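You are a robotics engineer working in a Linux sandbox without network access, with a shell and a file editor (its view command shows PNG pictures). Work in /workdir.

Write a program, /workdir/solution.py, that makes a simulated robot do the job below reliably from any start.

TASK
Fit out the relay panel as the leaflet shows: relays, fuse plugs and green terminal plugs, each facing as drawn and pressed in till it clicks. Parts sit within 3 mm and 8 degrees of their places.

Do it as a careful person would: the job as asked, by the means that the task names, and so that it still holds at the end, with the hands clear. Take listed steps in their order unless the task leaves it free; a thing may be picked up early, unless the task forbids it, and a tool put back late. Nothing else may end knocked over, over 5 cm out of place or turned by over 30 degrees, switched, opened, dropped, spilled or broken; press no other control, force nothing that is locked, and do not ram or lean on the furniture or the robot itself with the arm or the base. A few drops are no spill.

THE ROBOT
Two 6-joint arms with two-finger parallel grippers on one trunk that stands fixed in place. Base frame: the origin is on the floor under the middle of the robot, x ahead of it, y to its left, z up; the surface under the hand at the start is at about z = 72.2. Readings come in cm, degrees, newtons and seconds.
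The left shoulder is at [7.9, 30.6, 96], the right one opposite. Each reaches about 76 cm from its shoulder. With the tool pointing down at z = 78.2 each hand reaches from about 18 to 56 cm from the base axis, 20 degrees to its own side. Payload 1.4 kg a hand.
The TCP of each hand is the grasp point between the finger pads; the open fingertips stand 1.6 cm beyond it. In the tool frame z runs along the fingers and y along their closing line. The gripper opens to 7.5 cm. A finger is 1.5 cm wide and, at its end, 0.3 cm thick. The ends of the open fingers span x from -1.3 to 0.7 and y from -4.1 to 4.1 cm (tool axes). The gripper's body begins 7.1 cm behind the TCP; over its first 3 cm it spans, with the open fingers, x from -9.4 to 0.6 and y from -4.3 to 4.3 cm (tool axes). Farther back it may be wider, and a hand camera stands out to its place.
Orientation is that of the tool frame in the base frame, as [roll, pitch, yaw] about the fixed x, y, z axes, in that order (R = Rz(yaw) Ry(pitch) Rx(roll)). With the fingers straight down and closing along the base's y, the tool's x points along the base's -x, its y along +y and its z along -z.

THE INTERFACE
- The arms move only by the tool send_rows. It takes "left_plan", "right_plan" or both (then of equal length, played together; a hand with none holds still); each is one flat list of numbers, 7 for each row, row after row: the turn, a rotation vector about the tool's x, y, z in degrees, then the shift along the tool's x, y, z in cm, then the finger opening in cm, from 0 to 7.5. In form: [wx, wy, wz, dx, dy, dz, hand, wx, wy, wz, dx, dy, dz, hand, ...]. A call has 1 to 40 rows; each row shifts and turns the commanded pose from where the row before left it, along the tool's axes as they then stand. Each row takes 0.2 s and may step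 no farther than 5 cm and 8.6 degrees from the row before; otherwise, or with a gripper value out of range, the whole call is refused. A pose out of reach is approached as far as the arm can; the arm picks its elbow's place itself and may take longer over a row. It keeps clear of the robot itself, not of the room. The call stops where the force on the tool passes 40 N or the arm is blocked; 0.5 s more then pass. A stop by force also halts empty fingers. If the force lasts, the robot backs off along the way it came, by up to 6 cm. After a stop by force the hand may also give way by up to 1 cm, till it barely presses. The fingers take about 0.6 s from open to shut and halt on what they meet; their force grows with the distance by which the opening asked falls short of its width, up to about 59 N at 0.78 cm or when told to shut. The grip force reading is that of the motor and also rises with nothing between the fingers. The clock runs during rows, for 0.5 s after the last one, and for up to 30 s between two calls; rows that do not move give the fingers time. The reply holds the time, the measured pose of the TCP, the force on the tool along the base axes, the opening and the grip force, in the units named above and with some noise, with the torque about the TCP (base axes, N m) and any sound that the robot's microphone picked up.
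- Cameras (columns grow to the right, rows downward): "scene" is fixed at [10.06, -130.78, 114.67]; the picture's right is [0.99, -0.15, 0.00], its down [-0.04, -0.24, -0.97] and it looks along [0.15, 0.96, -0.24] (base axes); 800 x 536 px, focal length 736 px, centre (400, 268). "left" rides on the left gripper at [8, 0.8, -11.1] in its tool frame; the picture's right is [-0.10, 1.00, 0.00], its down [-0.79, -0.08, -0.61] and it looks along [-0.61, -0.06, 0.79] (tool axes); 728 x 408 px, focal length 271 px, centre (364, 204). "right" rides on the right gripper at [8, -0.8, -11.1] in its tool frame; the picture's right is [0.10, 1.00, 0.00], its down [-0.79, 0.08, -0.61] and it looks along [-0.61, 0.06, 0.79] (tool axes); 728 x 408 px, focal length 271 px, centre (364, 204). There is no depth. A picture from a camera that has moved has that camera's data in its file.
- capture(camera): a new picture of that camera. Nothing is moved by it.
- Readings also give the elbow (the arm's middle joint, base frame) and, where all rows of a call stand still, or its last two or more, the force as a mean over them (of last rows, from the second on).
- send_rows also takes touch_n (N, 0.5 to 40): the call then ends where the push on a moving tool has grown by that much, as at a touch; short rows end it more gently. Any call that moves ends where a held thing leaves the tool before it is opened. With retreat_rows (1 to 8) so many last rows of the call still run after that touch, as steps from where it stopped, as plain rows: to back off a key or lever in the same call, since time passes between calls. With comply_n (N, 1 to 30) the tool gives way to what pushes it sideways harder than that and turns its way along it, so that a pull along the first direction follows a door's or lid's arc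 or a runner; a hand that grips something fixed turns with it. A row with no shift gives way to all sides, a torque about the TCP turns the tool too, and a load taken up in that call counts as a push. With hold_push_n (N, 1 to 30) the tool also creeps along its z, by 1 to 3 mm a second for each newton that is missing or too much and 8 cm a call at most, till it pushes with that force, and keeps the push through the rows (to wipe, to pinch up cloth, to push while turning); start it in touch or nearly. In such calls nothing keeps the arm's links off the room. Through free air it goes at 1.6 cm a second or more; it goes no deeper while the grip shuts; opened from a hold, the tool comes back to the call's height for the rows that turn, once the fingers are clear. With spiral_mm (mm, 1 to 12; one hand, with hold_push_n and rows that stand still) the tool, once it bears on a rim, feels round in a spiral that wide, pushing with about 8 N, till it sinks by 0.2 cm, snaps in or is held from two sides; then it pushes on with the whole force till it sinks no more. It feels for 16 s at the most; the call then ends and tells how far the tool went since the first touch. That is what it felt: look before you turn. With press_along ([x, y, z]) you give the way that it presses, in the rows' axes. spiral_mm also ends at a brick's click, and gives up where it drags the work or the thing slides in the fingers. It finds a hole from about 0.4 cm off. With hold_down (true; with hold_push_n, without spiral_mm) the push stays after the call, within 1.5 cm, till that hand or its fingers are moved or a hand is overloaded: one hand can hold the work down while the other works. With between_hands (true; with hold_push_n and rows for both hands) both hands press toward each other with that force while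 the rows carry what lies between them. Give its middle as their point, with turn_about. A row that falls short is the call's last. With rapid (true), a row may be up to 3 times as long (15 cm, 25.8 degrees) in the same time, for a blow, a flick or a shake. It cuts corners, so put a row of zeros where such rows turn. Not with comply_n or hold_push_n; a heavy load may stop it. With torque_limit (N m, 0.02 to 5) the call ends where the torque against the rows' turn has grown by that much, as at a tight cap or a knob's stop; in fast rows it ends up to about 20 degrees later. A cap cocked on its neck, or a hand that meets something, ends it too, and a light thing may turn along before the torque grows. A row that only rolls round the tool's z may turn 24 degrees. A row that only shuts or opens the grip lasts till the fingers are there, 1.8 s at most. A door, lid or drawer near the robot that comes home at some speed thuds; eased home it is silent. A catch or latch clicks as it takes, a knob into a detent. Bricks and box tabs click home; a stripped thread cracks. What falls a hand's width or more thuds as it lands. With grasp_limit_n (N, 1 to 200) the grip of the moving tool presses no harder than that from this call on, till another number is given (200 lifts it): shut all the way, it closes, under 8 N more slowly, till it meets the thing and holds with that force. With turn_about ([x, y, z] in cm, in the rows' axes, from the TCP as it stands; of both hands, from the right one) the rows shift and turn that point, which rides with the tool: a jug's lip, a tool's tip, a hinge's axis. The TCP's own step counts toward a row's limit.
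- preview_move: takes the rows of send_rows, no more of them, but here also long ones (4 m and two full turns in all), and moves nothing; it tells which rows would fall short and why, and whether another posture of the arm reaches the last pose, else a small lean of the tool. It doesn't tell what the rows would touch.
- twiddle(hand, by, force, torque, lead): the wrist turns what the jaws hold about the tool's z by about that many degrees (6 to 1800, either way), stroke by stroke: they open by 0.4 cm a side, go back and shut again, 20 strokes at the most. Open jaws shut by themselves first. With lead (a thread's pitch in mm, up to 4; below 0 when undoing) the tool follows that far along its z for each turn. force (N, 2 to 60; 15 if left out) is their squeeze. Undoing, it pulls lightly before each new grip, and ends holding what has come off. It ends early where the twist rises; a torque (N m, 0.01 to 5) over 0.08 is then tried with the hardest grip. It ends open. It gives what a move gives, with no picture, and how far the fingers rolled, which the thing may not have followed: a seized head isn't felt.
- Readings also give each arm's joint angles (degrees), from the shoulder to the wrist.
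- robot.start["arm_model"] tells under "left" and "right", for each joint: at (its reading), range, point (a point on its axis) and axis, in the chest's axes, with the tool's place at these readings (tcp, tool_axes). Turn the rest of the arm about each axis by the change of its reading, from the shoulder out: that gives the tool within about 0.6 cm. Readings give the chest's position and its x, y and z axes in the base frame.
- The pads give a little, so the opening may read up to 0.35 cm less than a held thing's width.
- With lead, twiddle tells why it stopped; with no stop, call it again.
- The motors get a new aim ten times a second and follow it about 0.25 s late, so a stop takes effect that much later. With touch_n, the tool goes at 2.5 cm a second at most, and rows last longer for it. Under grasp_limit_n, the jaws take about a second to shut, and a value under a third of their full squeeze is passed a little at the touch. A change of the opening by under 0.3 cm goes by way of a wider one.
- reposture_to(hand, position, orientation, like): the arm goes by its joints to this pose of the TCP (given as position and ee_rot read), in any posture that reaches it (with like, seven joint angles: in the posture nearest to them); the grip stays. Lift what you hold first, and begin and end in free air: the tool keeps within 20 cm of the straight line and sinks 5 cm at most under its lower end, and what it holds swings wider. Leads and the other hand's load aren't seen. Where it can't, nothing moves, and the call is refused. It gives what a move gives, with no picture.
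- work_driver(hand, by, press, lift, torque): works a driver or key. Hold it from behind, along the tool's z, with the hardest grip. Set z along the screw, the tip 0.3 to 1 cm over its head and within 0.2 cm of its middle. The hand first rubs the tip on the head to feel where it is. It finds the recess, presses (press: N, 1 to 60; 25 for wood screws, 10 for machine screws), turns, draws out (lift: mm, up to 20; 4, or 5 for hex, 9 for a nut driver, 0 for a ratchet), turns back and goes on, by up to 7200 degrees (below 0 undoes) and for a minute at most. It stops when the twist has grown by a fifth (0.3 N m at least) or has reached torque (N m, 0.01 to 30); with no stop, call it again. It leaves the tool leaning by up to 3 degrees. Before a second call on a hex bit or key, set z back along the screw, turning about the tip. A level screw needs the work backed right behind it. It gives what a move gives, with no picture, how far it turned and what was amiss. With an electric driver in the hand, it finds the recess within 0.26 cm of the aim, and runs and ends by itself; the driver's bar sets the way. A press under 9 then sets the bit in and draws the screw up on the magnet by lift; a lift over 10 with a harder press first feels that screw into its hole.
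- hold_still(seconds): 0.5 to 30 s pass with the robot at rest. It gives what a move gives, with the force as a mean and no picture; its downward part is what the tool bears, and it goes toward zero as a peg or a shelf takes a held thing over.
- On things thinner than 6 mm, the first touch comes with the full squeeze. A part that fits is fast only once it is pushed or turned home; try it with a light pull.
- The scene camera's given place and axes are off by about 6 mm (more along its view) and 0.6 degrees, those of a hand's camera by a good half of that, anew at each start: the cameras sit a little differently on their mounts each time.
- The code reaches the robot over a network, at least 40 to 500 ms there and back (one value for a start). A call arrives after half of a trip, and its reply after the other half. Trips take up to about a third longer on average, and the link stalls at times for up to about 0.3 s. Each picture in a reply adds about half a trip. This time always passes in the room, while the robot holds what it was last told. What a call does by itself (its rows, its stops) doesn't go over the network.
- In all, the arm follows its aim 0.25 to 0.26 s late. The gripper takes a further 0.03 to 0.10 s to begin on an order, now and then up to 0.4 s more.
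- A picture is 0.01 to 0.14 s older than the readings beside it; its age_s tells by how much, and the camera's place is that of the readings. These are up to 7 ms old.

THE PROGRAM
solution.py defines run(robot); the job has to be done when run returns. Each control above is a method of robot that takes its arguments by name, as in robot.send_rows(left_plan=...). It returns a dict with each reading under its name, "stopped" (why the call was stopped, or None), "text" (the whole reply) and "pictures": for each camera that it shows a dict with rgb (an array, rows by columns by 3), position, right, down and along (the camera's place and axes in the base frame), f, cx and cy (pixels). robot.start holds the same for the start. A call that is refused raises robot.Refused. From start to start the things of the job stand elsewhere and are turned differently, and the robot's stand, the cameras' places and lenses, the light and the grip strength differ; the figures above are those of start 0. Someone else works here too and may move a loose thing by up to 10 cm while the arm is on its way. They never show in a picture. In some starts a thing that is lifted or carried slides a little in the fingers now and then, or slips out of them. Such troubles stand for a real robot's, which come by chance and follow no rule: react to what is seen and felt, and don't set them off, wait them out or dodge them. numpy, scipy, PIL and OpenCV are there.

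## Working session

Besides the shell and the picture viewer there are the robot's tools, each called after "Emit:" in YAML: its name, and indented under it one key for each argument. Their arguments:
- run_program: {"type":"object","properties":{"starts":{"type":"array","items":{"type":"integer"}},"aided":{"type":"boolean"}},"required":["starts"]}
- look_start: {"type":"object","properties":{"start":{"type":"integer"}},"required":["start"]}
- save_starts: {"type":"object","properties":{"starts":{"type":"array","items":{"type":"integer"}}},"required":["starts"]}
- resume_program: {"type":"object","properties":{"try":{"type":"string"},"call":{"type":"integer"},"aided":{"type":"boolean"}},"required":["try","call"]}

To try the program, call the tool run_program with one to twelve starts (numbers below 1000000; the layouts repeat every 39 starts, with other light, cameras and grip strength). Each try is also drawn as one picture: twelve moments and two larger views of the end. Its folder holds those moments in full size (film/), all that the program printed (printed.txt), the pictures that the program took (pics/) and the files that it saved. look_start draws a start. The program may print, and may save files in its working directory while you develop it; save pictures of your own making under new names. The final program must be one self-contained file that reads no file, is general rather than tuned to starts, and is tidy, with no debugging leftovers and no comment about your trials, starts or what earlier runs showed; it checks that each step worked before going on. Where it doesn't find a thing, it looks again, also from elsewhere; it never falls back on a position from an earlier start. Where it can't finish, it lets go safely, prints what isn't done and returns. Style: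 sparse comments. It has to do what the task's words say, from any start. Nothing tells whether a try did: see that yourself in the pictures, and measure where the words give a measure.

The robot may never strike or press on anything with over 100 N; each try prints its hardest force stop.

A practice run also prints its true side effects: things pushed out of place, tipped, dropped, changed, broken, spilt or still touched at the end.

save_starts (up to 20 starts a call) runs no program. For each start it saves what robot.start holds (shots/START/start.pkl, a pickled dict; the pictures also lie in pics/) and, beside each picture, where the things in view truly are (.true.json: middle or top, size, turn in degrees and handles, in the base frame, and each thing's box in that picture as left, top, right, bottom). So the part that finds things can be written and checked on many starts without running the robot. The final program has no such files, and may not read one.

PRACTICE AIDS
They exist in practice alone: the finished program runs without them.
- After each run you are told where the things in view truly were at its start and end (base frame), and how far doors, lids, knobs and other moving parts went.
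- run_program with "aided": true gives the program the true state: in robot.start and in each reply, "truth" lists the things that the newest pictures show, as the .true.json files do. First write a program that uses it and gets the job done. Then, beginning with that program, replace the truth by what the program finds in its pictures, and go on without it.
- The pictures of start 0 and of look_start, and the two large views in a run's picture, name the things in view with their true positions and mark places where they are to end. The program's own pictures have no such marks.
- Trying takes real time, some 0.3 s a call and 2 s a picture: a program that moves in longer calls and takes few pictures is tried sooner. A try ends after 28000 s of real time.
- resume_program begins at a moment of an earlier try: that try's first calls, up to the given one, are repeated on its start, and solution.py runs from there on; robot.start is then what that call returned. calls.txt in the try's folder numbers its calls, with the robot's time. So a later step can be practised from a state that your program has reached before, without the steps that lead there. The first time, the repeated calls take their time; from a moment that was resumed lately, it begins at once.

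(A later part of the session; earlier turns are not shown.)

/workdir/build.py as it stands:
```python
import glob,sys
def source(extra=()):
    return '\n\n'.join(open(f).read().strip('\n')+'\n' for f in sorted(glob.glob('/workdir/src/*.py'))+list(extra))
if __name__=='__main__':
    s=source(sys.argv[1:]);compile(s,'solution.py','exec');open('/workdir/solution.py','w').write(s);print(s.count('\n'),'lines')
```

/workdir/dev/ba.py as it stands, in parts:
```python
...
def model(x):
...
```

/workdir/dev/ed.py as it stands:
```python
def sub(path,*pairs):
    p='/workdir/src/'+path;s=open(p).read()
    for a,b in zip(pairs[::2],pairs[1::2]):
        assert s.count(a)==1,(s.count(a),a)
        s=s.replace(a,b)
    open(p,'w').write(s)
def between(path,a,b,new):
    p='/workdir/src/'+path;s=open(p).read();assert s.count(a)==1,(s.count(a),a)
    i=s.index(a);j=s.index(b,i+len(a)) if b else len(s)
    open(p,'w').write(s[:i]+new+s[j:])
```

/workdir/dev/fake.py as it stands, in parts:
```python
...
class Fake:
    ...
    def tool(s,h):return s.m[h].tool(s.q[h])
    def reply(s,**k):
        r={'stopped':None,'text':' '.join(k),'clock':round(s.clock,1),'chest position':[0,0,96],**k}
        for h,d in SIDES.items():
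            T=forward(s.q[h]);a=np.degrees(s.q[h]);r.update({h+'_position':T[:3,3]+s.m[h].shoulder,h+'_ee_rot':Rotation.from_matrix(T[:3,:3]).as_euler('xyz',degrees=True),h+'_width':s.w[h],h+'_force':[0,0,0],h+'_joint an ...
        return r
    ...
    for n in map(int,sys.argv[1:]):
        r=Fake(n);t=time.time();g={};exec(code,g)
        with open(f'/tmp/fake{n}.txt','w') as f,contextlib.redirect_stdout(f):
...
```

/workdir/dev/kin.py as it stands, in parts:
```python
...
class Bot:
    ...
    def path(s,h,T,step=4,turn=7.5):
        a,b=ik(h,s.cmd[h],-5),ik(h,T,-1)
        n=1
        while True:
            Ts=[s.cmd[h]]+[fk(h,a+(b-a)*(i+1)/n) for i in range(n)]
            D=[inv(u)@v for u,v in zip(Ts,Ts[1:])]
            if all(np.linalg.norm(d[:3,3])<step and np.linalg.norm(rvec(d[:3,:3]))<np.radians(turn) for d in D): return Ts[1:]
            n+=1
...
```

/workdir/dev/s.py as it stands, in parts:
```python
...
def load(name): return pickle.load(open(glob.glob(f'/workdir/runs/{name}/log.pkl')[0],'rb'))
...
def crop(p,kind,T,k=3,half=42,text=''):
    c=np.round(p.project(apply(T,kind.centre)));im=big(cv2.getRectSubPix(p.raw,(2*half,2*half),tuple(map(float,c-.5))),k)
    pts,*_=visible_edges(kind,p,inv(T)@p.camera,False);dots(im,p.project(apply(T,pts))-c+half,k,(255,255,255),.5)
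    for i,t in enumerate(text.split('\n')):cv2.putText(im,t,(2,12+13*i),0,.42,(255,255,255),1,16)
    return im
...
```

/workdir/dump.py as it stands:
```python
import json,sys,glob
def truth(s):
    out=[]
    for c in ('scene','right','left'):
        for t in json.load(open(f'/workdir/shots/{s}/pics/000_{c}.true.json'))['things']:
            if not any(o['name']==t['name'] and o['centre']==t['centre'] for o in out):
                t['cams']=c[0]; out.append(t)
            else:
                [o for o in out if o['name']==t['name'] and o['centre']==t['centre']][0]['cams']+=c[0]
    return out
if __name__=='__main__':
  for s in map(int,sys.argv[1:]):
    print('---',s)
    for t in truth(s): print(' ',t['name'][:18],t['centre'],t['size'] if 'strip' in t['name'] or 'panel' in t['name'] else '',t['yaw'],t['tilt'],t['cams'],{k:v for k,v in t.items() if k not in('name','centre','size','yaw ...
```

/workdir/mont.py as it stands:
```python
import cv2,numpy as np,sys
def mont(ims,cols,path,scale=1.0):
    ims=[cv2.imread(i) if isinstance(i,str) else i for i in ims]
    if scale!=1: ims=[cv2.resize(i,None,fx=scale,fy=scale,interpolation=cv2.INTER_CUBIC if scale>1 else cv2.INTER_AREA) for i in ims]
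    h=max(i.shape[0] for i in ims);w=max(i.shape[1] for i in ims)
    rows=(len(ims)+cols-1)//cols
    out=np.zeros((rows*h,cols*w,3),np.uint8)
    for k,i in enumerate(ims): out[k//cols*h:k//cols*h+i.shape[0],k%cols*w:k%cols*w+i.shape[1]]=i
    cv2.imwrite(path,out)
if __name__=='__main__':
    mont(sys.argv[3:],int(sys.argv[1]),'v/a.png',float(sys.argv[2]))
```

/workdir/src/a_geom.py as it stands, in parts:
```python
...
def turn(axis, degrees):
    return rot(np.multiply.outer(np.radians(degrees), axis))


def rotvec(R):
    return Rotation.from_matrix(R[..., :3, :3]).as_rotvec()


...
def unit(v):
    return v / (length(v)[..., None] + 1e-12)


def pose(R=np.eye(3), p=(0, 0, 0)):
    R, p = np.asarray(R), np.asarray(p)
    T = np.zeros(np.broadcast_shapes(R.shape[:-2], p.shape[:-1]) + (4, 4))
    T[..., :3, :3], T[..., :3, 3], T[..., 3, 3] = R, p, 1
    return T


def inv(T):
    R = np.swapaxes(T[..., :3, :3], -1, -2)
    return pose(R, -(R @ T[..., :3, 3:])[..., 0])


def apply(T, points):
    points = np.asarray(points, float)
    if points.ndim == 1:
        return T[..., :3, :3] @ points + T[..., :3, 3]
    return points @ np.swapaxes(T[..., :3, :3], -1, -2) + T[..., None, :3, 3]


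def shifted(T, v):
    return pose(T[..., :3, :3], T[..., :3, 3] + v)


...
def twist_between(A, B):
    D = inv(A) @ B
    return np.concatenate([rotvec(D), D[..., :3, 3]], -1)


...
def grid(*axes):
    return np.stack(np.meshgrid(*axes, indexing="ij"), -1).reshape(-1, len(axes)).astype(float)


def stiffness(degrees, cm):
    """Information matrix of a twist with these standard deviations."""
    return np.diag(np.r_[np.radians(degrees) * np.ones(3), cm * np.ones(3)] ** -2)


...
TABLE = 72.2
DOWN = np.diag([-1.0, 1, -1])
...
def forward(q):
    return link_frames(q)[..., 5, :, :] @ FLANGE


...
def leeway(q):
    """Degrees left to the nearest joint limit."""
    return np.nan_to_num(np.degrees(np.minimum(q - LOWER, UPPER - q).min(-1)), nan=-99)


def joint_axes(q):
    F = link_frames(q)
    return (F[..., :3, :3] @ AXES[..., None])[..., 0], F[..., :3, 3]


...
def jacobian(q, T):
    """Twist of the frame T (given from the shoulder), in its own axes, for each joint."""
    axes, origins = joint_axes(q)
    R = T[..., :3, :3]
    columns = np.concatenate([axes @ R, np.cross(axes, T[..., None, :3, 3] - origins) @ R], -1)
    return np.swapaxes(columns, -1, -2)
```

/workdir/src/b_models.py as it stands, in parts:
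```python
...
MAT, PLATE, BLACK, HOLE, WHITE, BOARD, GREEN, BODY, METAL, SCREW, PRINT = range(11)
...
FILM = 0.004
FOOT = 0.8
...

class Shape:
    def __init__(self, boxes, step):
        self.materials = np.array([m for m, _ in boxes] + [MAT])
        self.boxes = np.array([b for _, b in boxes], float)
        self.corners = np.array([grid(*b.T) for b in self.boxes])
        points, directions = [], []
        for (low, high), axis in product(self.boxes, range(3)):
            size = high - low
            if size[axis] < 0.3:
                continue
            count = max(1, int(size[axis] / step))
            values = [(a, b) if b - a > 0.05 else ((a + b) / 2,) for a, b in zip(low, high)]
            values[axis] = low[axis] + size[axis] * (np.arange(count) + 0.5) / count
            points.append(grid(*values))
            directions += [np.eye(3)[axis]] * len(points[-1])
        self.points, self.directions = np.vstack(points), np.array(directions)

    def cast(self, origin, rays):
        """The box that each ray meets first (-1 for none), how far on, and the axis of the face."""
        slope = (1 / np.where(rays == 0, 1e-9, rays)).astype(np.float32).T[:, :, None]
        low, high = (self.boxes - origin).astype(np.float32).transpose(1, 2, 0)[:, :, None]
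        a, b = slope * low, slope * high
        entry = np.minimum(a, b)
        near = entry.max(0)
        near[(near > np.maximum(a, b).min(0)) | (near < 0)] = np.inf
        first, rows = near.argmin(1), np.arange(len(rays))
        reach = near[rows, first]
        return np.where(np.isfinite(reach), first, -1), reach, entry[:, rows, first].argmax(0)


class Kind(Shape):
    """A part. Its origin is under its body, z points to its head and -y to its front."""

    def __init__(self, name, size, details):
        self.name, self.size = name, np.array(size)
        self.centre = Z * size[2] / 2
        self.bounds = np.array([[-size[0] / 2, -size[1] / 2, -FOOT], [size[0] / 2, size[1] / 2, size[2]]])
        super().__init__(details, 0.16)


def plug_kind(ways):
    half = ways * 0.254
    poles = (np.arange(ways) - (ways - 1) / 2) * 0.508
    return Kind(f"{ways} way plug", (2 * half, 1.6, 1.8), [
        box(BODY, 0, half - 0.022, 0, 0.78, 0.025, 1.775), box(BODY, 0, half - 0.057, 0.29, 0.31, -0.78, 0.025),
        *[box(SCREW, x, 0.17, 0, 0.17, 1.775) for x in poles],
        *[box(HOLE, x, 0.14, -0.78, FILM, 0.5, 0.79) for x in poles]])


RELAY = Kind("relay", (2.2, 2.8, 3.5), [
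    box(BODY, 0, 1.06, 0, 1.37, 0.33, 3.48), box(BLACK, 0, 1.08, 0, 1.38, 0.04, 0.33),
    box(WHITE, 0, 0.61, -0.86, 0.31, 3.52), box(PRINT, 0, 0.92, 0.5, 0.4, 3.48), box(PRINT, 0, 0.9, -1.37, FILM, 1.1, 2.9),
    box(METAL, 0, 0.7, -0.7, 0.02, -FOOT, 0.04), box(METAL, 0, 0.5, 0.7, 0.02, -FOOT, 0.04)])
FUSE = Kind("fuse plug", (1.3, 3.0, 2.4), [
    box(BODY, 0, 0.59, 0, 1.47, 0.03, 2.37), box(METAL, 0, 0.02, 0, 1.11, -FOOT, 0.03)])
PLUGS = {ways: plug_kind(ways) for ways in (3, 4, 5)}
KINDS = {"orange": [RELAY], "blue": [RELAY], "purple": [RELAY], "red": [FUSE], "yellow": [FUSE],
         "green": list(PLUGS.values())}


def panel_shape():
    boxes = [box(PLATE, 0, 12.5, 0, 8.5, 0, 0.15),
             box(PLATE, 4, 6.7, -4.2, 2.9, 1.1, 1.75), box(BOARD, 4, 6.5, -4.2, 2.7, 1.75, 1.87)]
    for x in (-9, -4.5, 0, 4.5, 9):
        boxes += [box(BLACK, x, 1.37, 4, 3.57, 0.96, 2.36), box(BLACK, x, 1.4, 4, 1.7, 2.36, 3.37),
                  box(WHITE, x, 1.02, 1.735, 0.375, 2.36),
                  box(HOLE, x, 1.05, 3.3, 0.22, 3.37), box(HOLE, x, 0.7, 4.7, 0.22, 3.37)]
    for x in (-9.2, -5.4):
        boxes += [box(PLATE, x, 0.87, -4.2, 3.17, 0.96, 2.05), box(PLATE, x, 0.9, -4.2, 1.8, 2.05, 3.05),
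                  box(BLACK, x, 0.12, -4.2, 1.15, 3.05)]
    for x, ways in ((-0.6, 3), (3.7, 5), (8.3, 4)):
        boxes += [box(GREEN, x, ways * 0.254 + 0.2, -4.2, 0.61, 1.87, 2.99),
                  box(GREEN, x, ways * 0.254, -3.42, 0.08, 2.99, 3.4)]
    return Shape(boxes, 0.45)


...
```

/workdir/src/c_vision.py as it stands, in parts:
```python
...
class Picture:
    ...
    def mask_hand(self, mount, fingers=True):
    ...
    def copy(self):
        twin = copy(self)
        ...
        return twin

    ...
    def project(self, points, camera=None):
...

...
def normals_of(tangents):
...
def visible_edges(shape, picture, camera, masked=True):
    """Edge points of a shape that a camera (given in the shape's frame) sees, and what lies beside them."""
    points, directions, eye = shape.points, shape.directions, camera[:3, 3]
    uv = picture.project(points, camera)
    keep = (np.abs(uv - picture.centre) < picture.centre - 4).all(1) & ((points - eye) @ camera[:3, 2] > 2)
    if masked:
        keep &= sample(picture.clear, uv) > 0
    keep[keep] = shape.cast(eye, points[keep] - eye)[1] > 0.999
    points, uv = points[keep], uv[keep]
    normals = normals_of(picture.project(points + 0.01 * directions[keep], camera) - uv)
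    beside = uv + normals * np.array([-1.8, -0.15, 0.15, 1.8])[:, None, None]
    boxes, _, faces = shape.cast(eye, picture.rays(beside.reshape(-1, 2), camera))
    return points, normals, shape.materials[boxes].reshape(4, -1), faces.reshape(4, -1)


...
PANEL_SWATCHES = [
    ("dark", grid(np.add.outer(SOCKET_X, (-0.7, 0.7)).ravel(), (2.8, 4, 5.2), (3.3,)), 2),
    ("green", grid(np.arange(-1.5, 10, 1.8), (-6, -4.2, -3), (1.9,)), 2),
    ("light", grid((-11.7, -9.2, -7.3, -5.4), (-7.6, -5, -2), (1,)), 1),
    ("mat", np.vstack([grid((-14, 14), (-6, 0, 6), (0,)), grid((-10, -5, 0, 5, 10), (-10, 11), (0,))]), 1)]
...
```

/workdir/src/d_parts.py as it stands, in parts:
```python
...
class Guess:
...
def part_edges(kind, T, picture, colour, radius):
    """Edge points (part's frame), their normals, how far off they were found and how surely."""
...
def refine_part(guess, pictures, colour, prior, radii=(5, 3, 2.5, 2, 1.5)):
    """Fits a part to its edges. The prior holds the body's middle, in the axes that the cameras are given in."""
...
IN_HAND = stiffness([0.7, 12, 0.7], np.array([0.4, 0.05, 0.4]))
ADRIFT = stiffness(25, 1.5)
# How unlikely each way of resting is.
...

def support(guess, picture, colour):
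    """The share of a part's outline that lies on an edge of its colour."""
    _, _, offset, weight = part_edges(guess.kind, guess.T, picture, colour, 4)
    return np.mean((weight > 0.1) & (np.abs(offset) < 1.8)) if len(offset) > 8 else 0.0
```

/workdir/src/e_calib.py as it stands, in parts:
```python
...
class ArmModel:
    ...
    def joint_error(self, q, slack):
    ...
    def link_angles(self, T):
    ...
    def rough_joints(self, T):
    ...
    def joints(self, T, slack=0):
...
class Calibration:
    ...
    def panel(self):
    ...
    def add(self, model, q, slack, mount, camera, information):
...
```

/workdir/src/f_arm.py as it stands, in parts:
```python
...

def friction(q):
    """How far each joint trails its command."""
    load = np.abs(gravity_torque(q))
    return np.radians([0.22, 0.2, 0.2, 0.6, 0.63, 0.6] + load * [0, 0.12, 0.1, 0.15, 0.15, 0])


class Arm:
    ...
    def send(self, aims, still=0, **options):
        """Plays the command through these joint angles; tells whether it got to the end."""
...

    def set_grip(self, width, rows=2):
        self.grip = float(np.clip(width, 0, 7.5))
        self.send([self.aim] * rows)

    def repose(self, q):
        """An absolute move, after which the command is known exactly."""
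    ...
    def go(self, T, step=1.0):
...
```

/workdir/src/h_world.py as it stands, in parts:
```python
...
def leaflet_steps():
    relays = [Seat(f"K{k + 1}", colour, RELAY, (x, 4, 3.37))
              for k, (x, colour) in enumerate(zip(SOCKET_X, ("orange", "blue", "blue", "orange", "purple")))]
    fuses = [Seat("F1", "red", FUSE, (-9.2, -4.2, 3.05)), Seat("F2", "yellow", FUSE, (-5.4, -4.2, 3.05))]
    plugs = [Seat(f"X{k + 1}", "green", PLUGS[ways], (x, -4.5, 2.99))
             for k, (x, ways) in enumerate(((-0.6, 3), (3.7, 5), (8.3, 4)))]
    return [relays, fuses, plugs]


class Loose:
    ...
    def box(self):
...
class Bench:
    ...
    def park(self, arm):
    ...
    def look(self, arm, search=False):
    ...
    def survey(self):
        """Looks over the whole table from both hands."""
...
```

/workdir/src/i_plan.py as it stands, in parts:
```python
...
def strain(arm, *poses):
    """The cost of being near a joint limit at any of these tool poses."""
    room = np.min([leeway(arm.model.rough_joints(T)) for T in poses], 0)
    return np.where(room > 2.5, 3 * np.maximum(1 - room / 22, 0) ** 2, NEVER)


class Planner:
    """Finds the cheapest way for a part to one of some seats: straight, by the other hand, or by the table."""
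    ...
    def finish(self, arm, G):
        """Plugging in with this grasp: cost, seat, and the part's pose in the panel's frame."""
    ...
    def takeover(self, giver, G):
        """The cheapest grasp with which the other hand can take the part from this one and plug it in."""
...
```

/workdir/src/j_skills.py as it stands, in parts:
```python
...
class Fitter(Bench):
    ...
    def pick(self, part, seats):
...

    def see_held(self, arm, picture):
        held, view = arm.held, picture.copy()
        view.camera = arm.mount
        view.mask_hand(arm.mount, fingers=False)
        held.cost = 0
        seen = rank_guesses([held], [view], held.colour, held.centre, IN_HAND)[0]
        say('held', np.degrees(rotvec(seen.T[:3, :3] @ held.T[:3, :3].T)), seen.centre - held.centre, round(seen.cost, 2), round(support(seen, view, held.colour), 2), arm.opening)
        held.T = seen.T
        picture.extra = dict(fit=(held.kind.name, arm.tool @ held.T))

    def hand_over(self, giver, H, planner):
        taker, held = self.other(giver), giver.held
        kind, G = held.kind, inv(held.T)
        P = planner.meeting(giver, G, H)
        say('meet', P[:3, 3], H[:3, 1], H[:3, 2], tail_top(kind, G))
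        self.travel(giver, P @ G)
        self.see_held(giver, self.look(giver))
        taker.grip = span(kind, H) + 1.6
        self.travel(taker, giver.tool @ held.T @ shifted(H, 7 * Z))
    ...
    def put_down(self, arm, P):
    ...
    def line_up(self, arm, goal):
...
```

View /workdir/v/a.png

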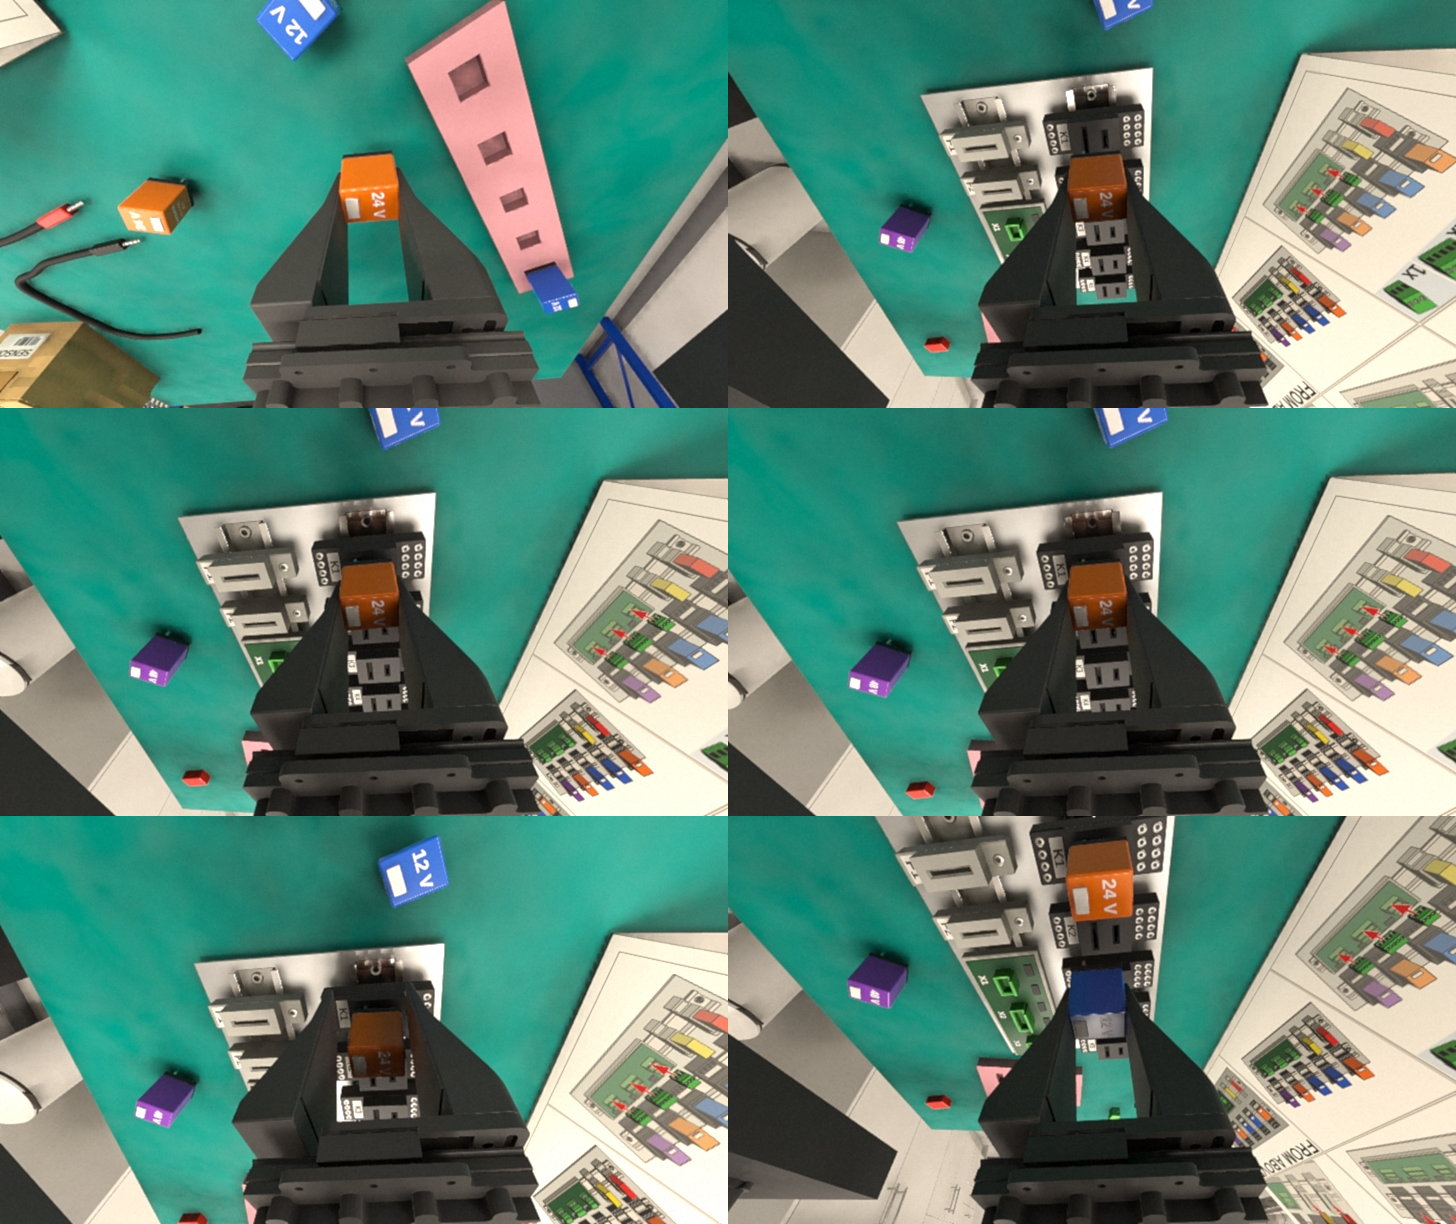

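```bash
cd /workdir && cat >> dev/s.py <<'EOF'
KN={k.name:k for k in [RELAY,FUSE,*PLUGS.values()]}
def runpics(name):
    d=glob.glob(f'/workdir/runs/{name}*')[0];L=pickle.load(open(d+'/log.pkl','rb'))
    fs=sorted(f for f in glob.glob(d+'/pics/*.png') if not f.split('/')[-1].startswith('000_'));fs.sort(key=lambda f:int(f.split('/')[-1].split('_')[0]));out=[]
    for e,f in zip(L['pics'],fs):
        j=json.load(open(f[:-3]+'json'));rgb=cv2.imread(f)[:,:,::-1]
        p=Picture(dict(rgb=rgb,f=e.get('f') or j['f'],cx=364.,cy=204.),e['camera'],e['mount'],e['width']);p.e=e;p.file=f;out.append(p)
    return L,out
EOF
cat runs/011_start0/pics/089_left.json; cat > /tmp/a.py <<'EOF'
import sys;sys.path[:0]=['/workdir/dev']
from s import *
L,P=runpics('011')
ims=[]
for i,p in enumerate(P):
    if i>=24: print(i,np.degrees(p.e['q']).round(1),p.e['panel'] is not None)
    if 'fit' in p.e: ims.append(crop(p,KN[p.e['fit'][0]],p.e['fit'][1],4,45,str(i)))
mont(ims,4,'/workdir/v/a.png')
print(np.degrees(L['errors'][0][:24].reshape(4,6)),L['errors'][0][24:])
EOF
python3 /tmp/a.py
```

```text
{"position": [38.92, 8.25, 89.93], "right": [-0.972, 0.2275, 0.0587], "down": [0.2139, 0.7536, 0.6215], "along": [0.0973, 0.6166, -0.7812], "f": 271.2, "cx": 364.0, "cy": 204.0, "age_s": 0.036}24 [-17.4  38.8  -2.   52.  -10.9  25.2] True
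25 [-14.5  34.1  15.2  43.5   0.1 -97.9] False
26 [-15.2  34.4  15.2  43.7   0.8 -97.8] False
27 [-42.1  62.1 -44.6  74.5   1.   37.5] True
28 [-42.2  67.4 -47.8  74.9   1.6  36.6] True
29 [-42.5  67.1 -45.9  72.8   3.2  36.5] True
30 [-41.6  71.1 -51.1  79.9   3.3  36.9] True
31 [ 3.4 12.8 38.2 46.2 -9.1 60.5] False
32 [  7.9  12.7  37.2  48.5  11.7 -52.9] False
33 [  5.3   3.4  54.8  32.2 -11.5  74.5] False
34 [  5.    3.8  55.4  31.1 -11.3  75.4] False
35 [ 37.7  12.3  51.6  25.1   3.6 -37.3] False
36 [ 41.5  -1.2  53.1  30.3   3.3 -40. ] False
37 [ 33.5   4.3  56.   23.4   8.8 -40.7] False
38 [ 33.2   5.5  56.6  21.6   9.3 -41.1] False
39 [-43.   62.  -45.1  66.5  -6.4  35.8] True
[[-2.485 -0.159  0.029 -2.523 -0.201 -2.288]
 [ 0.     0.022 -0.06   0.333  0.267 -0.   ]
 [ 0.    -0.     0.    -0.005  0.056 -0.   ]
 [-0.074 -0.008 -0.    -0.025 -0.09  -0.03 ]] [-0.188  0.033 -0.448  0.001 -0.001 -0.    -0.027 -0.023  0.025]
```

View /workdir/v/a.png

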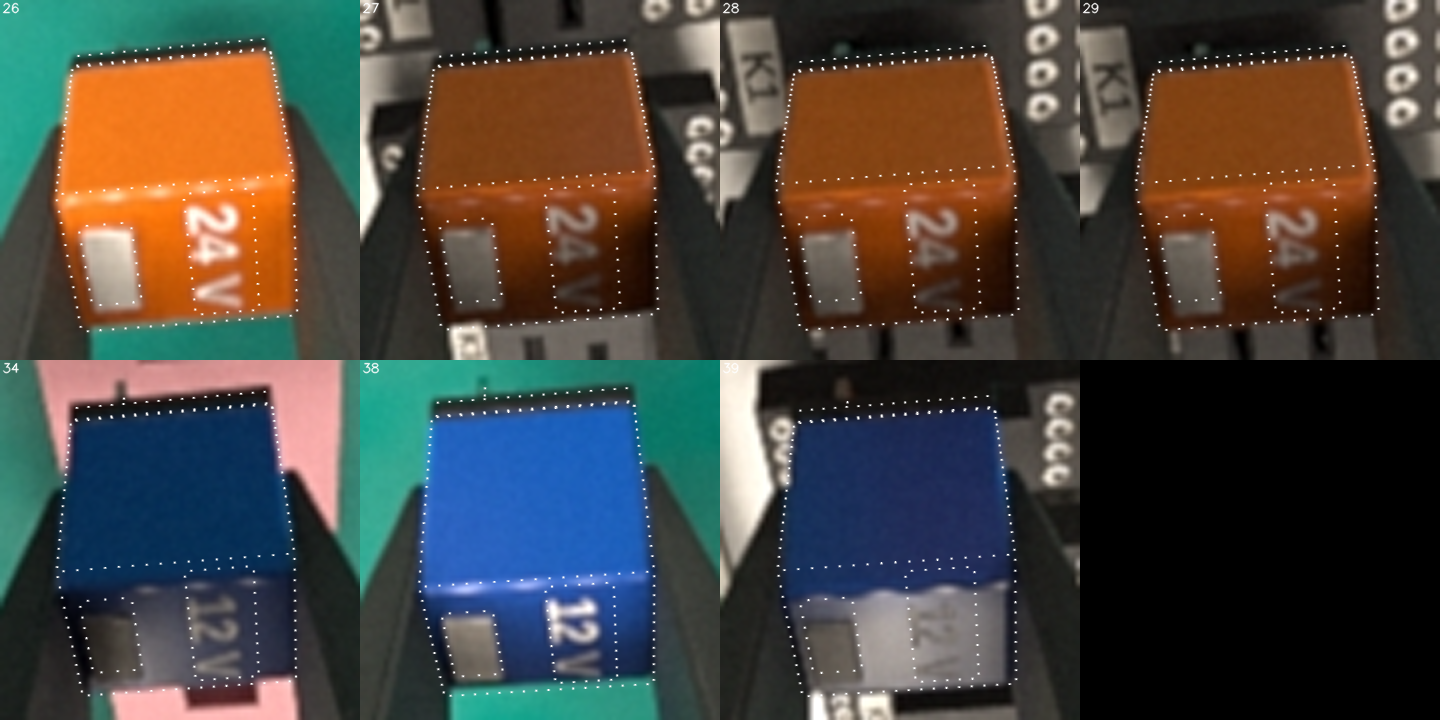

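```bash
cd /workdir && cat > /tmp/e.py <<'EOF'
import sys;sys.path[:0]=['/workdir/dev']
from ed import *
between('b_models.py','class Shape:','    def cast(','''class Shape:
    def __init__(self, boxes, step):
        self.materials = np.array([m for m, _ in boxes] + [MAT])
        self.boxes = np.array([b for _, b in boxes], float)
        self.corners = np.array([grid(*b.T) for b in self.boxes])
        points, directions, owners = [], [], []
        for (k, (low, high)), axis in product(enumerate(self.boxes), range(3)):
            size = high - low
            if size[axis] < 0.3:
                continue
            count = max(1, int(size[axis] / step))
            values = [(a, b) if b - a > 0.05 else ((a + b) / 2,) for a, b in zip(low, high)]
            values[axis] = low[axis] + size[axis] * (np.arange(count) + 0.5) / count
            points.append(grid(*values))
            directions += [np.eye(3)[axis]] * len(points[-1])
            owners += [k] * len(points[-1])
        self.points, self.directions, self.owners = np.vstack(points), np.array(directions), np.array(owners)

    def as_seen(self, which, eye):
        return self.points[which]

''')
between('b_models.py','class Kind(Shape):','KINDS = ','''class Kind(Shape):
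    """A part. Its origin is under its body, z points to its head and -y to its front."""

    def __init__(self, name, size, rounding, details):
        self.name, self.size, self.rounding = name, np.array(size), rounding
        self.centre = Z * size[2] / 2
        self.bounds = np.array([[-size[0] / 2, -size[1] / 2, -FOOT], [size[0] / 2, size[1] / 2, size[2]]])
        super().__init__(details, 0.16)

    def as_seen(self, which, eye):
        """Edge points, moved to where the rounded body shows its outline or its crease."""
        points, directions = self.points[which], self.directions[which]
        outward = np.sign(points - self.boxes[0].mean(0)) * (1 - directions)
        across = unit(np.cross(directions, points - eye))
        across *= np.sign((across * outward).sum(1))[:, None]
        normals = np.where((across * outward).min(1)[:, None] > -0.1, across, unit(outward))
        return points + self.rounding * (normals - outward) * (self.owners[which] == 0)[:, None]


def plug_kind(ways):
    half = ways * 0.254
    poles = (np.arange(ways) - (ways - 1) / 2) * 0.508
    return Kind(f"{ways} way plug", (2 * half, 1.6, 1.8), 0.08, [
        box(BODY, 0, half, 0, 0.8, 0, 1.8), box(BODY, 0, half - 0.057, 0.29, 0.31, -0.78, 0),
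        *[box(SCREW, x, 0.17, 0, 0.17, 1.8) for x in poles],
        *[box(HOLE, x, 0.14, -0.8, FILM, 0.5, 0.79) for x in poles]])


RELAY = Kind("relay", (2.2, 2.8, 3.5), 0.15, [
    box(BODY, 0, 1.1, 0, 1.4, 0.3, 3.5), box(BLACK, 0, 1.08, 0, 1.38, 0.02, 0.3),
    box(WHITE, 0, 0.61, -0.86, 0.31, 3.52), box(PRINT, 0, 0.92, 0.5, 0.4, 3.5), box(PRINT, 0, 0.9, -1.4, FILM, 1.1, 2.9),
    box(METAL, 0, 0.7, -0.7, 0.02, -FOOT, 0.02), box(METAL, 0, 0.5, 0.7, 0.02, -FOOT, 0.02)])
FUSE = Kind("fuse plug", (1.25, 3.0, 2.4), 0.12, [
    box(BODY, 0, 0.625, 0, 1.5, 0, 2.4), box(METAL, 0, 0.02, 0, 1.11, -FOOT, 0)])
PLUGS = {ways: plug_kind(ways) for ways in (3, 4, 5)}
''')
between('b_models.py','def panel_shape():','    return Shape(boxes','''def panel_shape():
    boxes = [box(PLATE, 0, 12.5, 0, 8.5, 0.63, 0.78),
             box(PLATE, 4, 6.7, -4.2, 2.9, 1.73, 2.38), box(BOARD, 4, 6.5, -4.2, 2.7, 2.38, 2.5)]
    for x in (-9, -4.5, 0, 4.5, 9):
        boxes += [box(BLACK, x, 1.37, 4, 3.57, 1.6, 3), box(BLACK, x, 1.4, 4, 1.7, 3, 4),
                  box(WHITE, x, 1.02, 1.735, 0.375, 3),
                  box(HOLE, x, 1.05, 3.3, 0.22, 4), box(HOLE, x, 0.7, 4.7, 0.22, 4)]
    for x in (-9.2, -5.4):
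        boxes += [box(PLATE, x, 0.87, -4.2, 3.17, 1.6, 2.7), box(PLATE, x, 0.9, -4.2, 1.8, 2.7, 3.7),
                  box(BLACK, x, 0.12, -4.2, 1.15, 3.7)]
    for x, ways in ((-0.6, 3), (3.7, 5), (8.3, 4)):
        boxes += [box(GREEN, x, ways * 0.254 + 0.2, -4.2, 0.61, 2.5, 3.62),
                  box(GREEN, x, ways * 0.254, -3.42, 0.08, 3.62, 4)]
''')
sub('c_vision.py','''    points, uv = points[keep], uv[keep]
    normals = normals_of(picture.project(points + 0.01 * directions[keep], camera) - uv)
''','''    uv = uv[keep]
    normals = normals_of(picture.project(points[keep] + 0.01 * directions[keep], camera) - uv)
''','    return points, normals, shape.materials','    return shape.as_seen(keep, eye), normals, shape.materials',
'(2.8, 4, 5.2), (3.3,))','(2.8, 4, 5.2), (4,))','(-6, -4.2, -3), (1.9,))','(-6, -4.2, -3), (2.5,))','(-7.6, -5, -2), (1,))','(-7.6, -5, -2), (1.6,))')
sub('h_world.py','(x, 4, 3.37)','(x, 4, 4)','(-9.2, -4.2, 3.05)','(-9.2, -4.2, 3.7)','(-5.4, -4.2, 3.05)','(-5.4, -4.2, 3.7)','(x, -4.5, 2.99)','(x, -4.5, 3.62)')
sub('i_plan.py','''    """The cost of being near a joint limit at any of these tool poses."""
    room = np.min([leeway(arm.model.rough_joints(T)) for T in poses], 0)
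''','''    """The cost of being near a joint limit or at full stretch at any of these tool poses."""
    q = arm.model.rough_joints(np.array(poses))
    room = np.minimum(leeway(q), 4.5 * spare_reach(arm.model.link_angles(np.array(poses)))).min(0)
''')
sub('a_geom.py','''def joint_axes(q):''','''def spare_reach(q):
    return np.nan_to_num(51.6 * (1 - np.cos((q[..., 2] + np.arctan2(24.5, 6)) / 2)))


def joint_axes(q):''')
sub('f_arm.py','''def friction(q):''','''SPRINGS = np.array([80, 80, 80, 10, 10, 10])  # N m per radian that a joint is off its command


def friction(q):''','''    def set_grip(self''','''    def lean(self, force, point):
        """How far the joints must be commanded ahead for a point on the tool to push with this force."""
        links = self.q + self.model.joint_error(self.q, self.slack)
        T = forward(links) @ pose(p=point)
        return force @ T[:3, :3] @ jacobian(links, T)[3:] / (100 * SPRINGS)

    def set_grip(self''')
EOF
python3 /tmp/e.py; cat > dev/hook.py <<'EOF'
import pickle as _pk, time as _tm, os as _os
np.set_printoptions(precision=2,suppress=True,linewidth=190)
LOG=[];CALLS=[];_snap=Bench.snap;_T0=_tm.process_time();_N=[0]
def _s(self,arm):
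    p=_snap(self,arm);p.n=len(LOG);LOG.append(p);p.held=[(a.name,a.held.kind.name,a.held.T.copy(),a.tool,a.held.colour) for a in self.arms if a.held]
    for o in LOG[-45:-40]:o.cache.clear()
    return p
Bench.snap=_s
def say(*a): print(f'[{len(LOG)-1} c{_N[0]} {_tm.process_time()-_T0:.0f}]',*a,file=open('say.txt','a') if _os.path.basename(_os.getcwd())!='tmp' else None)
class Tap:
    def __init__(s,r):s._r=r;s.start=r.start;s.Refused=r.Refused
    def __getattr__(s,n):
        def f(**k):
            _N[0]+=1;r=getattr(s._r,n)(**k)
            CALLS.append(dict(n=_N[0],call=n,pic=len(LOG),args={a:v for a,v in k.items() if not a.endswith('plan')},hands=[a[:-5] for a in k if a.endswith('plan')],aim={a.name:a.aim.copy() for a in s.bench.arms},r={a:v for a,v in r.items() if a!='pictures'}));return r
        return f
_init=Bench.__init__
def _i(self,robot):
    t=Tap(robot);_init(self,t);t.bench=self;globals()['BENCH']=self
Bench.__init__=_i
def _ids():return {**{k.name:k for k in [RELAY,FUSE,*PLUGS.values()]},**{n:c for n,c in globals().items() if isinstance(c,type) and c.__module__==__name__}}
def _enc(o,memo,ids):
    if id(o) in ids:return ('@id',ids[id(o)])
    if isinstance(o,Tap):return ('@robot',)
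    if isinstance(o,Picture):return None
    if type(o).__module__==__name__:
        if id(o) in memo:return ('@ref',id(o))
        memo.add(id(o));return ('@obj',type(o).__name__,id(o),{k:_enc(v,memo,ids) for k,v in vars(o).items()})
    if isinstance(o,(list,tuple)):return type(o)(_enc(v,memo,ids) for v in o)
    if isinstance(o,dict):return {k:_enc(v,memo,ids) for k,v in o.items() if k!='pictures'}
    return o
def _dec(o,memo,tap):
    if isinstance(o,tuple) and o and isinstance(o[0],str) and o[0][:1]=='@':
        if o[0]=='@id':return _ids()[o[1]]
        if o[0]=='@robot':return tap
        if o[0]=='@ref':return memo[o[1]]
        x=memo[o[2]]=object.__new__(_ids()[o[1]]);vars(x).update(_dec(o[3],memo,tap));return x
    if isinstance(o,(list,tuple)):return type(o)(_dec(v,memo,tap) for v in o)
    if isinstance(o,dict):return {k:_dec(v,memo,tap) for k,v in o.items()}
    return o
def checkpoint(b,tag,*more):
    say('checkpoint',tag,_N[0]);_pk.dump(_enc((b,*more),set(),{id(v):k for k,v in _ids().items()}),open(f'ck{_N[0]}.pkl','wb'))
def restore(robot,path):
    t=Tap(robot);x=_dec(_pk.load(open(path,'rb')),{},t);t.bench=globals()['BENCH']=x[0];return x
def save(b,**k):
    _pk.dump(dict(pics=[dict(h=p.arm.name,f=p.f,q=p.q,slack=p.slack,panel=p.panel,camera=p.camera,mount=p.arm.mount,width=p.width,held=p.held,**getattr(p,'extra',{})) for p in LOG],calls=CALLS,
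      views=b.calibration.views,place=b.calibration.place,errors=[a.model.errors for a in b.arms],bare=b.bare,sheet=b.sheet,strips=b.strips,**k),open('log.pkl','wb'))
EOF
cat > /tmp/a.py <<'EOF'
import sys;sys.path[:0]=['/workdir/dev']
from s import *
L,P=runpics('011')
ims=[]
for grp,col in (([26,27,28,29],'orange'),([34],'blue'),([38,39],'blue')):
    T0=P[grp[0]].e['held'][0][2]
    for i in grp:
        p=P[i];p.camera=p.e['mount'];p.mask_hand(p.camera,False)
        T,_=refine_part(Guess(RELAY,T0),[p],col,IN_HAND);print(i,np.degrees(rotvec(T[:3,:3]@T0[:3,:3].T)),apply(T,RELAY.centre)-apply(T0,RELAY.centre),apply(T,-FOOT*Z))
        ims.append(crop(p,RELAY,T,4,45,str(i)))
mont(ims,4,'/workdir/v/a.png')
EOF
python3 /tmp/a.py
```

```text
26 [ 0.171 -0.265  0.116] [-0.003 -0.009  0.197] [-0.128 -0.017  3.667]
27 [ 0.137 -1.404  0.08 ] [0.013 0.008 0.177] [-0.162  0.001  3.647]
28 [ 0.145 -1.435  0.231] [-0.008  0.005  0.222] [-0.185 -0.001  3.691]
29 [ 0.226 -1.426  0.175] [0.003 0.003 0.199] [-0.174 -0.007  3.669]
34 [-0.023 -5.975 -0.18 ] [ 0.057 -0.002  0.059] [0.227 0.008 3.636]
38 [-0.882  0.28   0.161] [-0.118 -0.006  0.222] [0.374 0.036 3.744]
39 [-0.383 -5.958  0.286] [-0.052  0.009  0.084] [0.166 0.029 3.65 ]
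```

View /workdir/v/a.png

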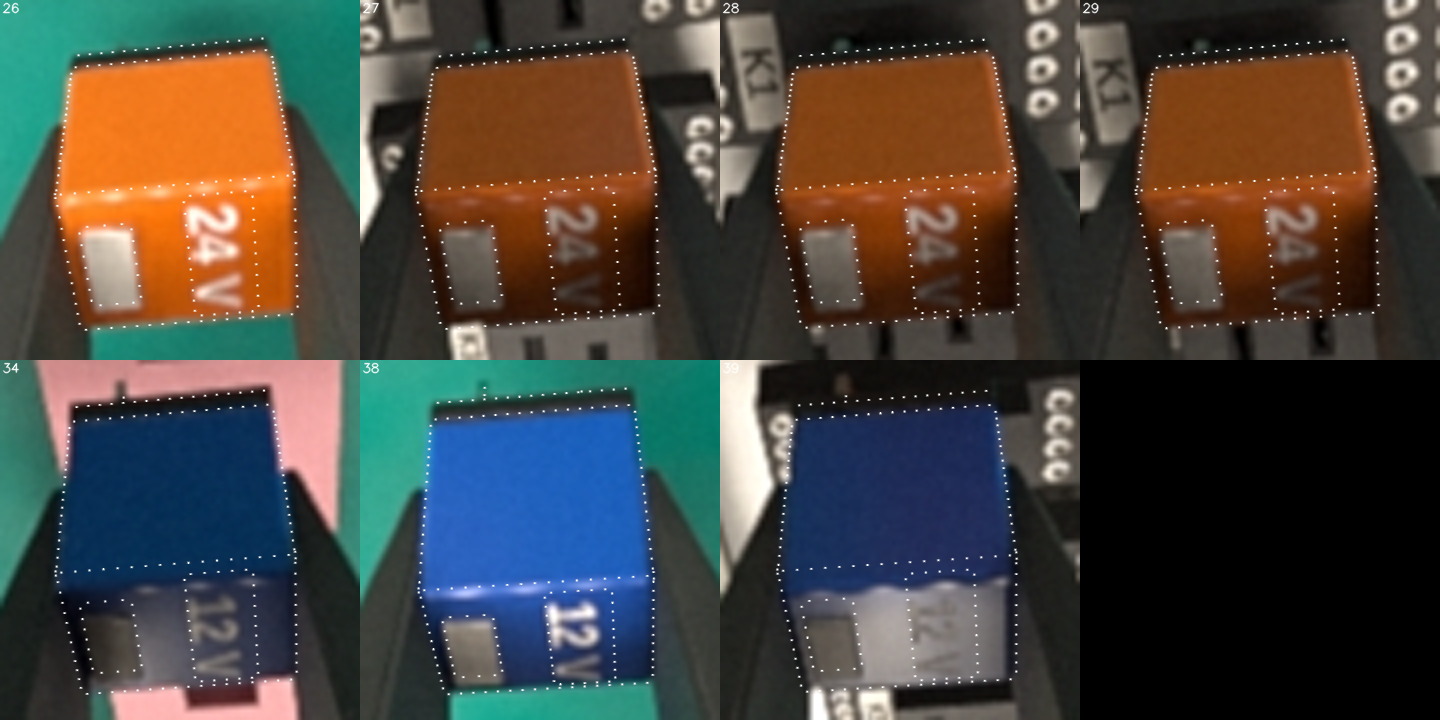

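```bash
cd /workdir && cat > /tmp/e.py <<'EOF'
import sys;sys.path[:0]=['/workdir/dev']
from ed import *
between('j_skills.py','    def see_held(','    def hand_over(','''    def see_held(self, arm, picture):
        held, view = arm.held, picture.copy()
        view.camera = arm.mount
        view.mask_hand(arm.mount, fingers=False)
        firm = refine_part(held, [view], held.colour, FIRM, (2.5, 2, 1.5))[0]
        slid = refine_part(held, [view], held.colour, IN_HAND, (9, 6, 4, 2.5, 2, 1.5))[0]
        scores = [snugness(held.kind, T, view, held.colour) for T in (firm, slid)]
        seen = Guess(held.kind, slid if scores[1] > scores[0] + 0.08 else firm)
        say('held', np.array(scores), np.degrees(rotvec(seen.T[:3, :3] @ held.T[:3, :3].T)), seen.centre - held.centre, arm.opening)
        held.T = seen.T
        picture.extra = dict(fit=(held.kind.name, arm.tool @ held.T))

''')
sub('d_parts.py','ADRIFT = ','FIRM = stiffness(0.3, np.array([0.05, 0.03, 0.05]))\nADRIFT = ','def support(','''def snugness(kind, T, picture, colour):
    """How closely a part's edges lie on edges of the picture, from 0 to 1."""
    weight = part_edges(kind, T, picture, colour, 2)[3]
    return np.minimum(1.5 * weight, 1).sum() / (len(weight) + 5)


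def support(''')
EOF
python3 /tmp/e.py; cat > dev/t4.py <<'EOF'
def rep(a,P,tag=''):
    say(tag,a.reply['clock'],a.reply['stopped'],{k:v for k,v in a.reply.items() if not k.startswith(('left_','right_','chest')) and k not in('text','clock','stopped','pictures') and 'allow' not in k},'tip',apply(inv(P)@a.tool@a.held.T,-FOOT*Z),'rot',np.degrees(twist_between(P,a.tool@a.held.T)[:3]),'F',a.force,a.opening)
def run(robot):
    t0=_tm.time()
    b=Fitter(robot)
    for a in b.arms:a.repose(a.model.joints(pose(turn(Z, 15 * a.side) @ DOWN, (27, 41 * a.side, TABLE + 25))))
    try:
        b.survey();checkpoint(b,'survey')
        for colour in ('purple','red','green'):
            seats=[s for s in b.seats if s.colour==colour and not s.filled]
            part=min([p for p in b.loose if p.colour==colour],key=lambda p:p.place[0])
            arm=b.pick(part,seats)
            for i in range(5):
                pl=Planner(b,arm.held.kind,seats);G=inv(arm.held.T)
                c1,seat,goal=pl.finish(arm,G);c2,H=pl.takeover(arm,G);c3,P=pl.put_down(arm,G,arm.tool@arm.held.T);say('next',c1,c2,c3)
                if c1<=min(c2,c3)+1:break
                checkpoint(b,'regrasp',arm)
                if c2<c3+1:arm=b.hand_over(arm,H,pl)
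                else:arm=b.pick(b.put_down(arm,P),seats)
            P=b.line_up(arm,goal);checkpoint(b,'lined',arm,P,goal)
            tip=apply(arm.held.T,-FOOT*Z)
            arm.go(shifted(P,(FOOT-.35)*Z)@inv(arm.held.T),.25);rep(arm,P,'touch');base=arm.aim.copy()
            for F in (3,6,10,15,20,25,30,35):
                ok=arm.send([base+arm.lean(-F*Z,tip)],1);rep(arm,P,F)
                if F==6:
                    p=b.look(arm);b.see_held(arm,p)
                    if p.panel is not None:say('at 6',twist_between(p.panel@goal,arm.tool@arm.held.T))
                if not ok or 'click' in arm.reply['text']:break
            print(arm.reply['text'])
            arm.send([arm.q],1);rep(arm,P,'eased')
            p=b.look(arm);b.see_held(arm,p)
            if p.panel is not None:say('seated',twist_between(p.panel@goal,arm.tool@arm.held.T))
            base=arm.q.copy()
            for F in (4,8,0):arm.send([base+arm.lean(F*Z,tip)],1);rep(arm,P,f'pull {F}')
            arm.set_grip(arm.opening+1.2,3);rep(arm,P);arm.held=None;seat.filled=True
            T=shifted(arm.tool,5*Z);arm.go(T);say('up',arm.tool[:3,3]-T[:3,3],_tm.time()-t0);b.look(arm)
        for a in b.arms:b.park(a)
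    finally:save(b)
EOF
export OPENBLAS_NUM_THREADS=1; python3 build.py dev/hook.py dev/t4.py && timeout 550 python3 dev/fake.py 0; tail -5 /tmp/fake0.txt
```

```text
1818 lines
0 seated 0 of 10 clock 108 pics 24 calls 30 cpu 9 hits []
[23 c58 9] checkpoint survey 58Traceback (most recent call last):
  File "/workdir/solution.py", line 1788, in run
    b.survey();checkpoint(b,'survey')
               ~~~~~~~~~~^^^^^^^^^^^^
  File "/workdir/solution.py", line 1773, in checkpoint
    say('checkpoint',tag,_N[0]);_pk.dump(_enc((b,*more),set(),{id(v):k for k,v in _ids().items()}),open(f'ck{_N[0]}.pkl','wb'))
                                         ~~~~^^^^^^^^^^^^^^^^^^^^^^^^^^^^^^^^^^^^^^^^^^^^^^^^^^^^^
  File "/workdir/solution.py", line 1759, in _enc
    memo.add(id(o));return ('@obj',type(o).__name__,id(o),{k:_enc(v,memo,ids) for k,v in vars(o).items()})
                                                                                         ~~~~^^^
TypeError: vars() argument must have __dict__ attribute
```

```bash
cd /workdir && sed -i "s/g={};exec/g={'__name__':'sol'};exec/" dev/fake.py && export OPENBLAS_NUM_THREADS=1; timeout 550 python3 dev/fake.py 0; tail -5 /tmp/fake0.txt
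```

```text
0 seated 2 of 10 clock 287 pics 58 calls 125 cpu 21 hits [('panel', -0.5, 30), ('table', -1.9, 30), ('table', -0.9, 31), ('panel', -0.5, 31), ('purple', -0.8, 31), ('panel', -0.4, 43)]
[56 c183 21] pull 4 274.7 None {} tip [ -6.16  -2.68 -11.96] rot [-4.47 11.71  0.07] F [0 0 0] 1.5
[56 c184 21] pull 8 275.8 None {} tip [ -5.5   -2.4  -11.17] rot [-4.01 10.64  0.07] F [0 0 0] 1.5
[56 c185 21] pull 0 276.9 None {} tip [ -5.5   -2.4  -11.17] rot [-4.01 10.64  0.07] F [0 0 0] 1.5
[56 c186 21]  278.2 None {} tip [ -5.5   -2.4  -11.17] rot [-4.01 10.64  0.07] F [0 0 0] 2.7
[56 c187 21] up [-0.01  0.02 -0.06] 21.267420768737793
```

Emit:
run_program:
  starts: [0]

```text
start 0: the program crashed; ended at 177 s after 108 calls; force stops 0; side effects: none; picture: runs/012_start0/film.png
truly, at the start (base frame, cm): relay panel middle [39.9, -9.0, 74.2], turned -77.0 degrees; orange relay middle [40.7, 16.5, 74.4], turned 85.0 degrees; blue relay middle [26.2, 32.8, 75.1], turned -68.0 degrees; blue relay middle [42.1, 8.7, 74.4], turned -61.0 degrees; orange relay middle [55.9, 17.7, 74.4], turned -112.0 degrees; purple relay middle [25.3, -11.0, 74.4], turned -112.0 degrees; red fuse plug middle [21.4, -39.5, 72.8], turned 107.0 degrees; yellow fuse plug middle [40.1, -24.5, 72.8], turned 99.0 degrees; three way terminal plug middle [50.7, -41.0, 73.0], turned 171.0 degrees; five way terminal plug middle [41.6, -47.4, 73.0], turned -111.0 degrees; four way terminal plug middle [54.4, -35.5, 73.0], turned 164.0 degrees; fuse strip middle [41.3, -31.8, 72.9], turned -86.0 degrees; plug strip middle [32.5, -34.5, 72.9], turned -90.0 degrees; relay strip middle [30.1, 23.1, 72.9], turned -68.0 degrees; leaflet middle [68.1, -12.2, 85.5], turned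 -81.0 degrees
truly, at the end (base frame, cm): relay panel middle [39.9, -9.0, 74.2], turned -77.0 degrees; orange relay middle [40.7, 16.5, 74.4], turned 85.0 degrees; blue relay middle [26.2, 32.8, 75.1], turned -68.0 degrees; blue relay middle [42.1, 8.7, 74.4], turned -61.0 degrees; orange relay middle [55.9, 17.7, 74.4], turned -112.0 degrees; purple relay middle [45.5, -15.0, 77.3], turned 90.0 degrees; red fuse plug middle [21.4, -39.5, 72.8], turned 107.0 degrees; yellow fuse plug middle [40.1, -24.5, 72.8], turned 99.0 degrees; three way terminal plug middle [50.7, -41.0, 73.0], turned 171.0 degrees; five way terminal plug middle [41.6, -47.4, 73.0], turned -111.0 degrees; four way terminal plug middle [54.4, -35.5, 73.0], turned 164.0 degrees; plug strip middle [32.5, -34.5, 72.9], turned -90.0 degrees; fuse strip middle [41.3, -31.8, 72.9], turned -86.0 degrees; relay strip middle [30.1, 23.1, 72.9], turned -68.0 degrees
clock: 165.7
left_position: [25.62, 41.24, 97.23]
left_ee_rot: [-179.7, -3.4, -165.4]
left_force: [0.2, 0.5, -0.6]
left_moment: [-0.02, -0.01, 0.0]
left_width: 7.5
left_gripper_force: 0.1
left_joint angles: [-27.1, 2.4, 0.0, 104.5, 76.5, 90.5, -12.4]
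left_elbow: [8.79, 31.39, 122.41]
right_position: [45.02, -16.29, 78.05]
right_ee_rot: [-178.2, 2.3, -77.5]
right_force: [-1.9, -1.1, 32.3]
right_moment: [-0.04, 0.2, -0.04]
right_width: 2.7
right_gripper_force: 58.7
right_joint angles: [24.6, 42.2, 0.0, 93.5, 42.1, 88.1, -77.9]
right_elbow: [23.89, -21.8, 115.59]
right joints allow a turn about the tool's z of: [200.0, -30.0]
chest position: [-0.04, 0.01, 96.02]
chest axes: [[1.0, 0.0, 0.0005], [0.0, 1.0, -0.0002], [-0.0005, 0.0002, 1.0]]
Traceback (most recent call last):
  File "solution.py", line 1792, in run
    arm=b.pick(part,seats)
  File "solution.py", line 1615, in pick
    self.travel(arm, shifted(T, Z * rise))
    ~~~~~~~~~~~^^^^^^^^^^^^^^^^^^^^^^^^^^^
  File "solution.py", line 1156, in travel
    raise Trouble("no free way")
<run_path>.Trouble: no free way
```

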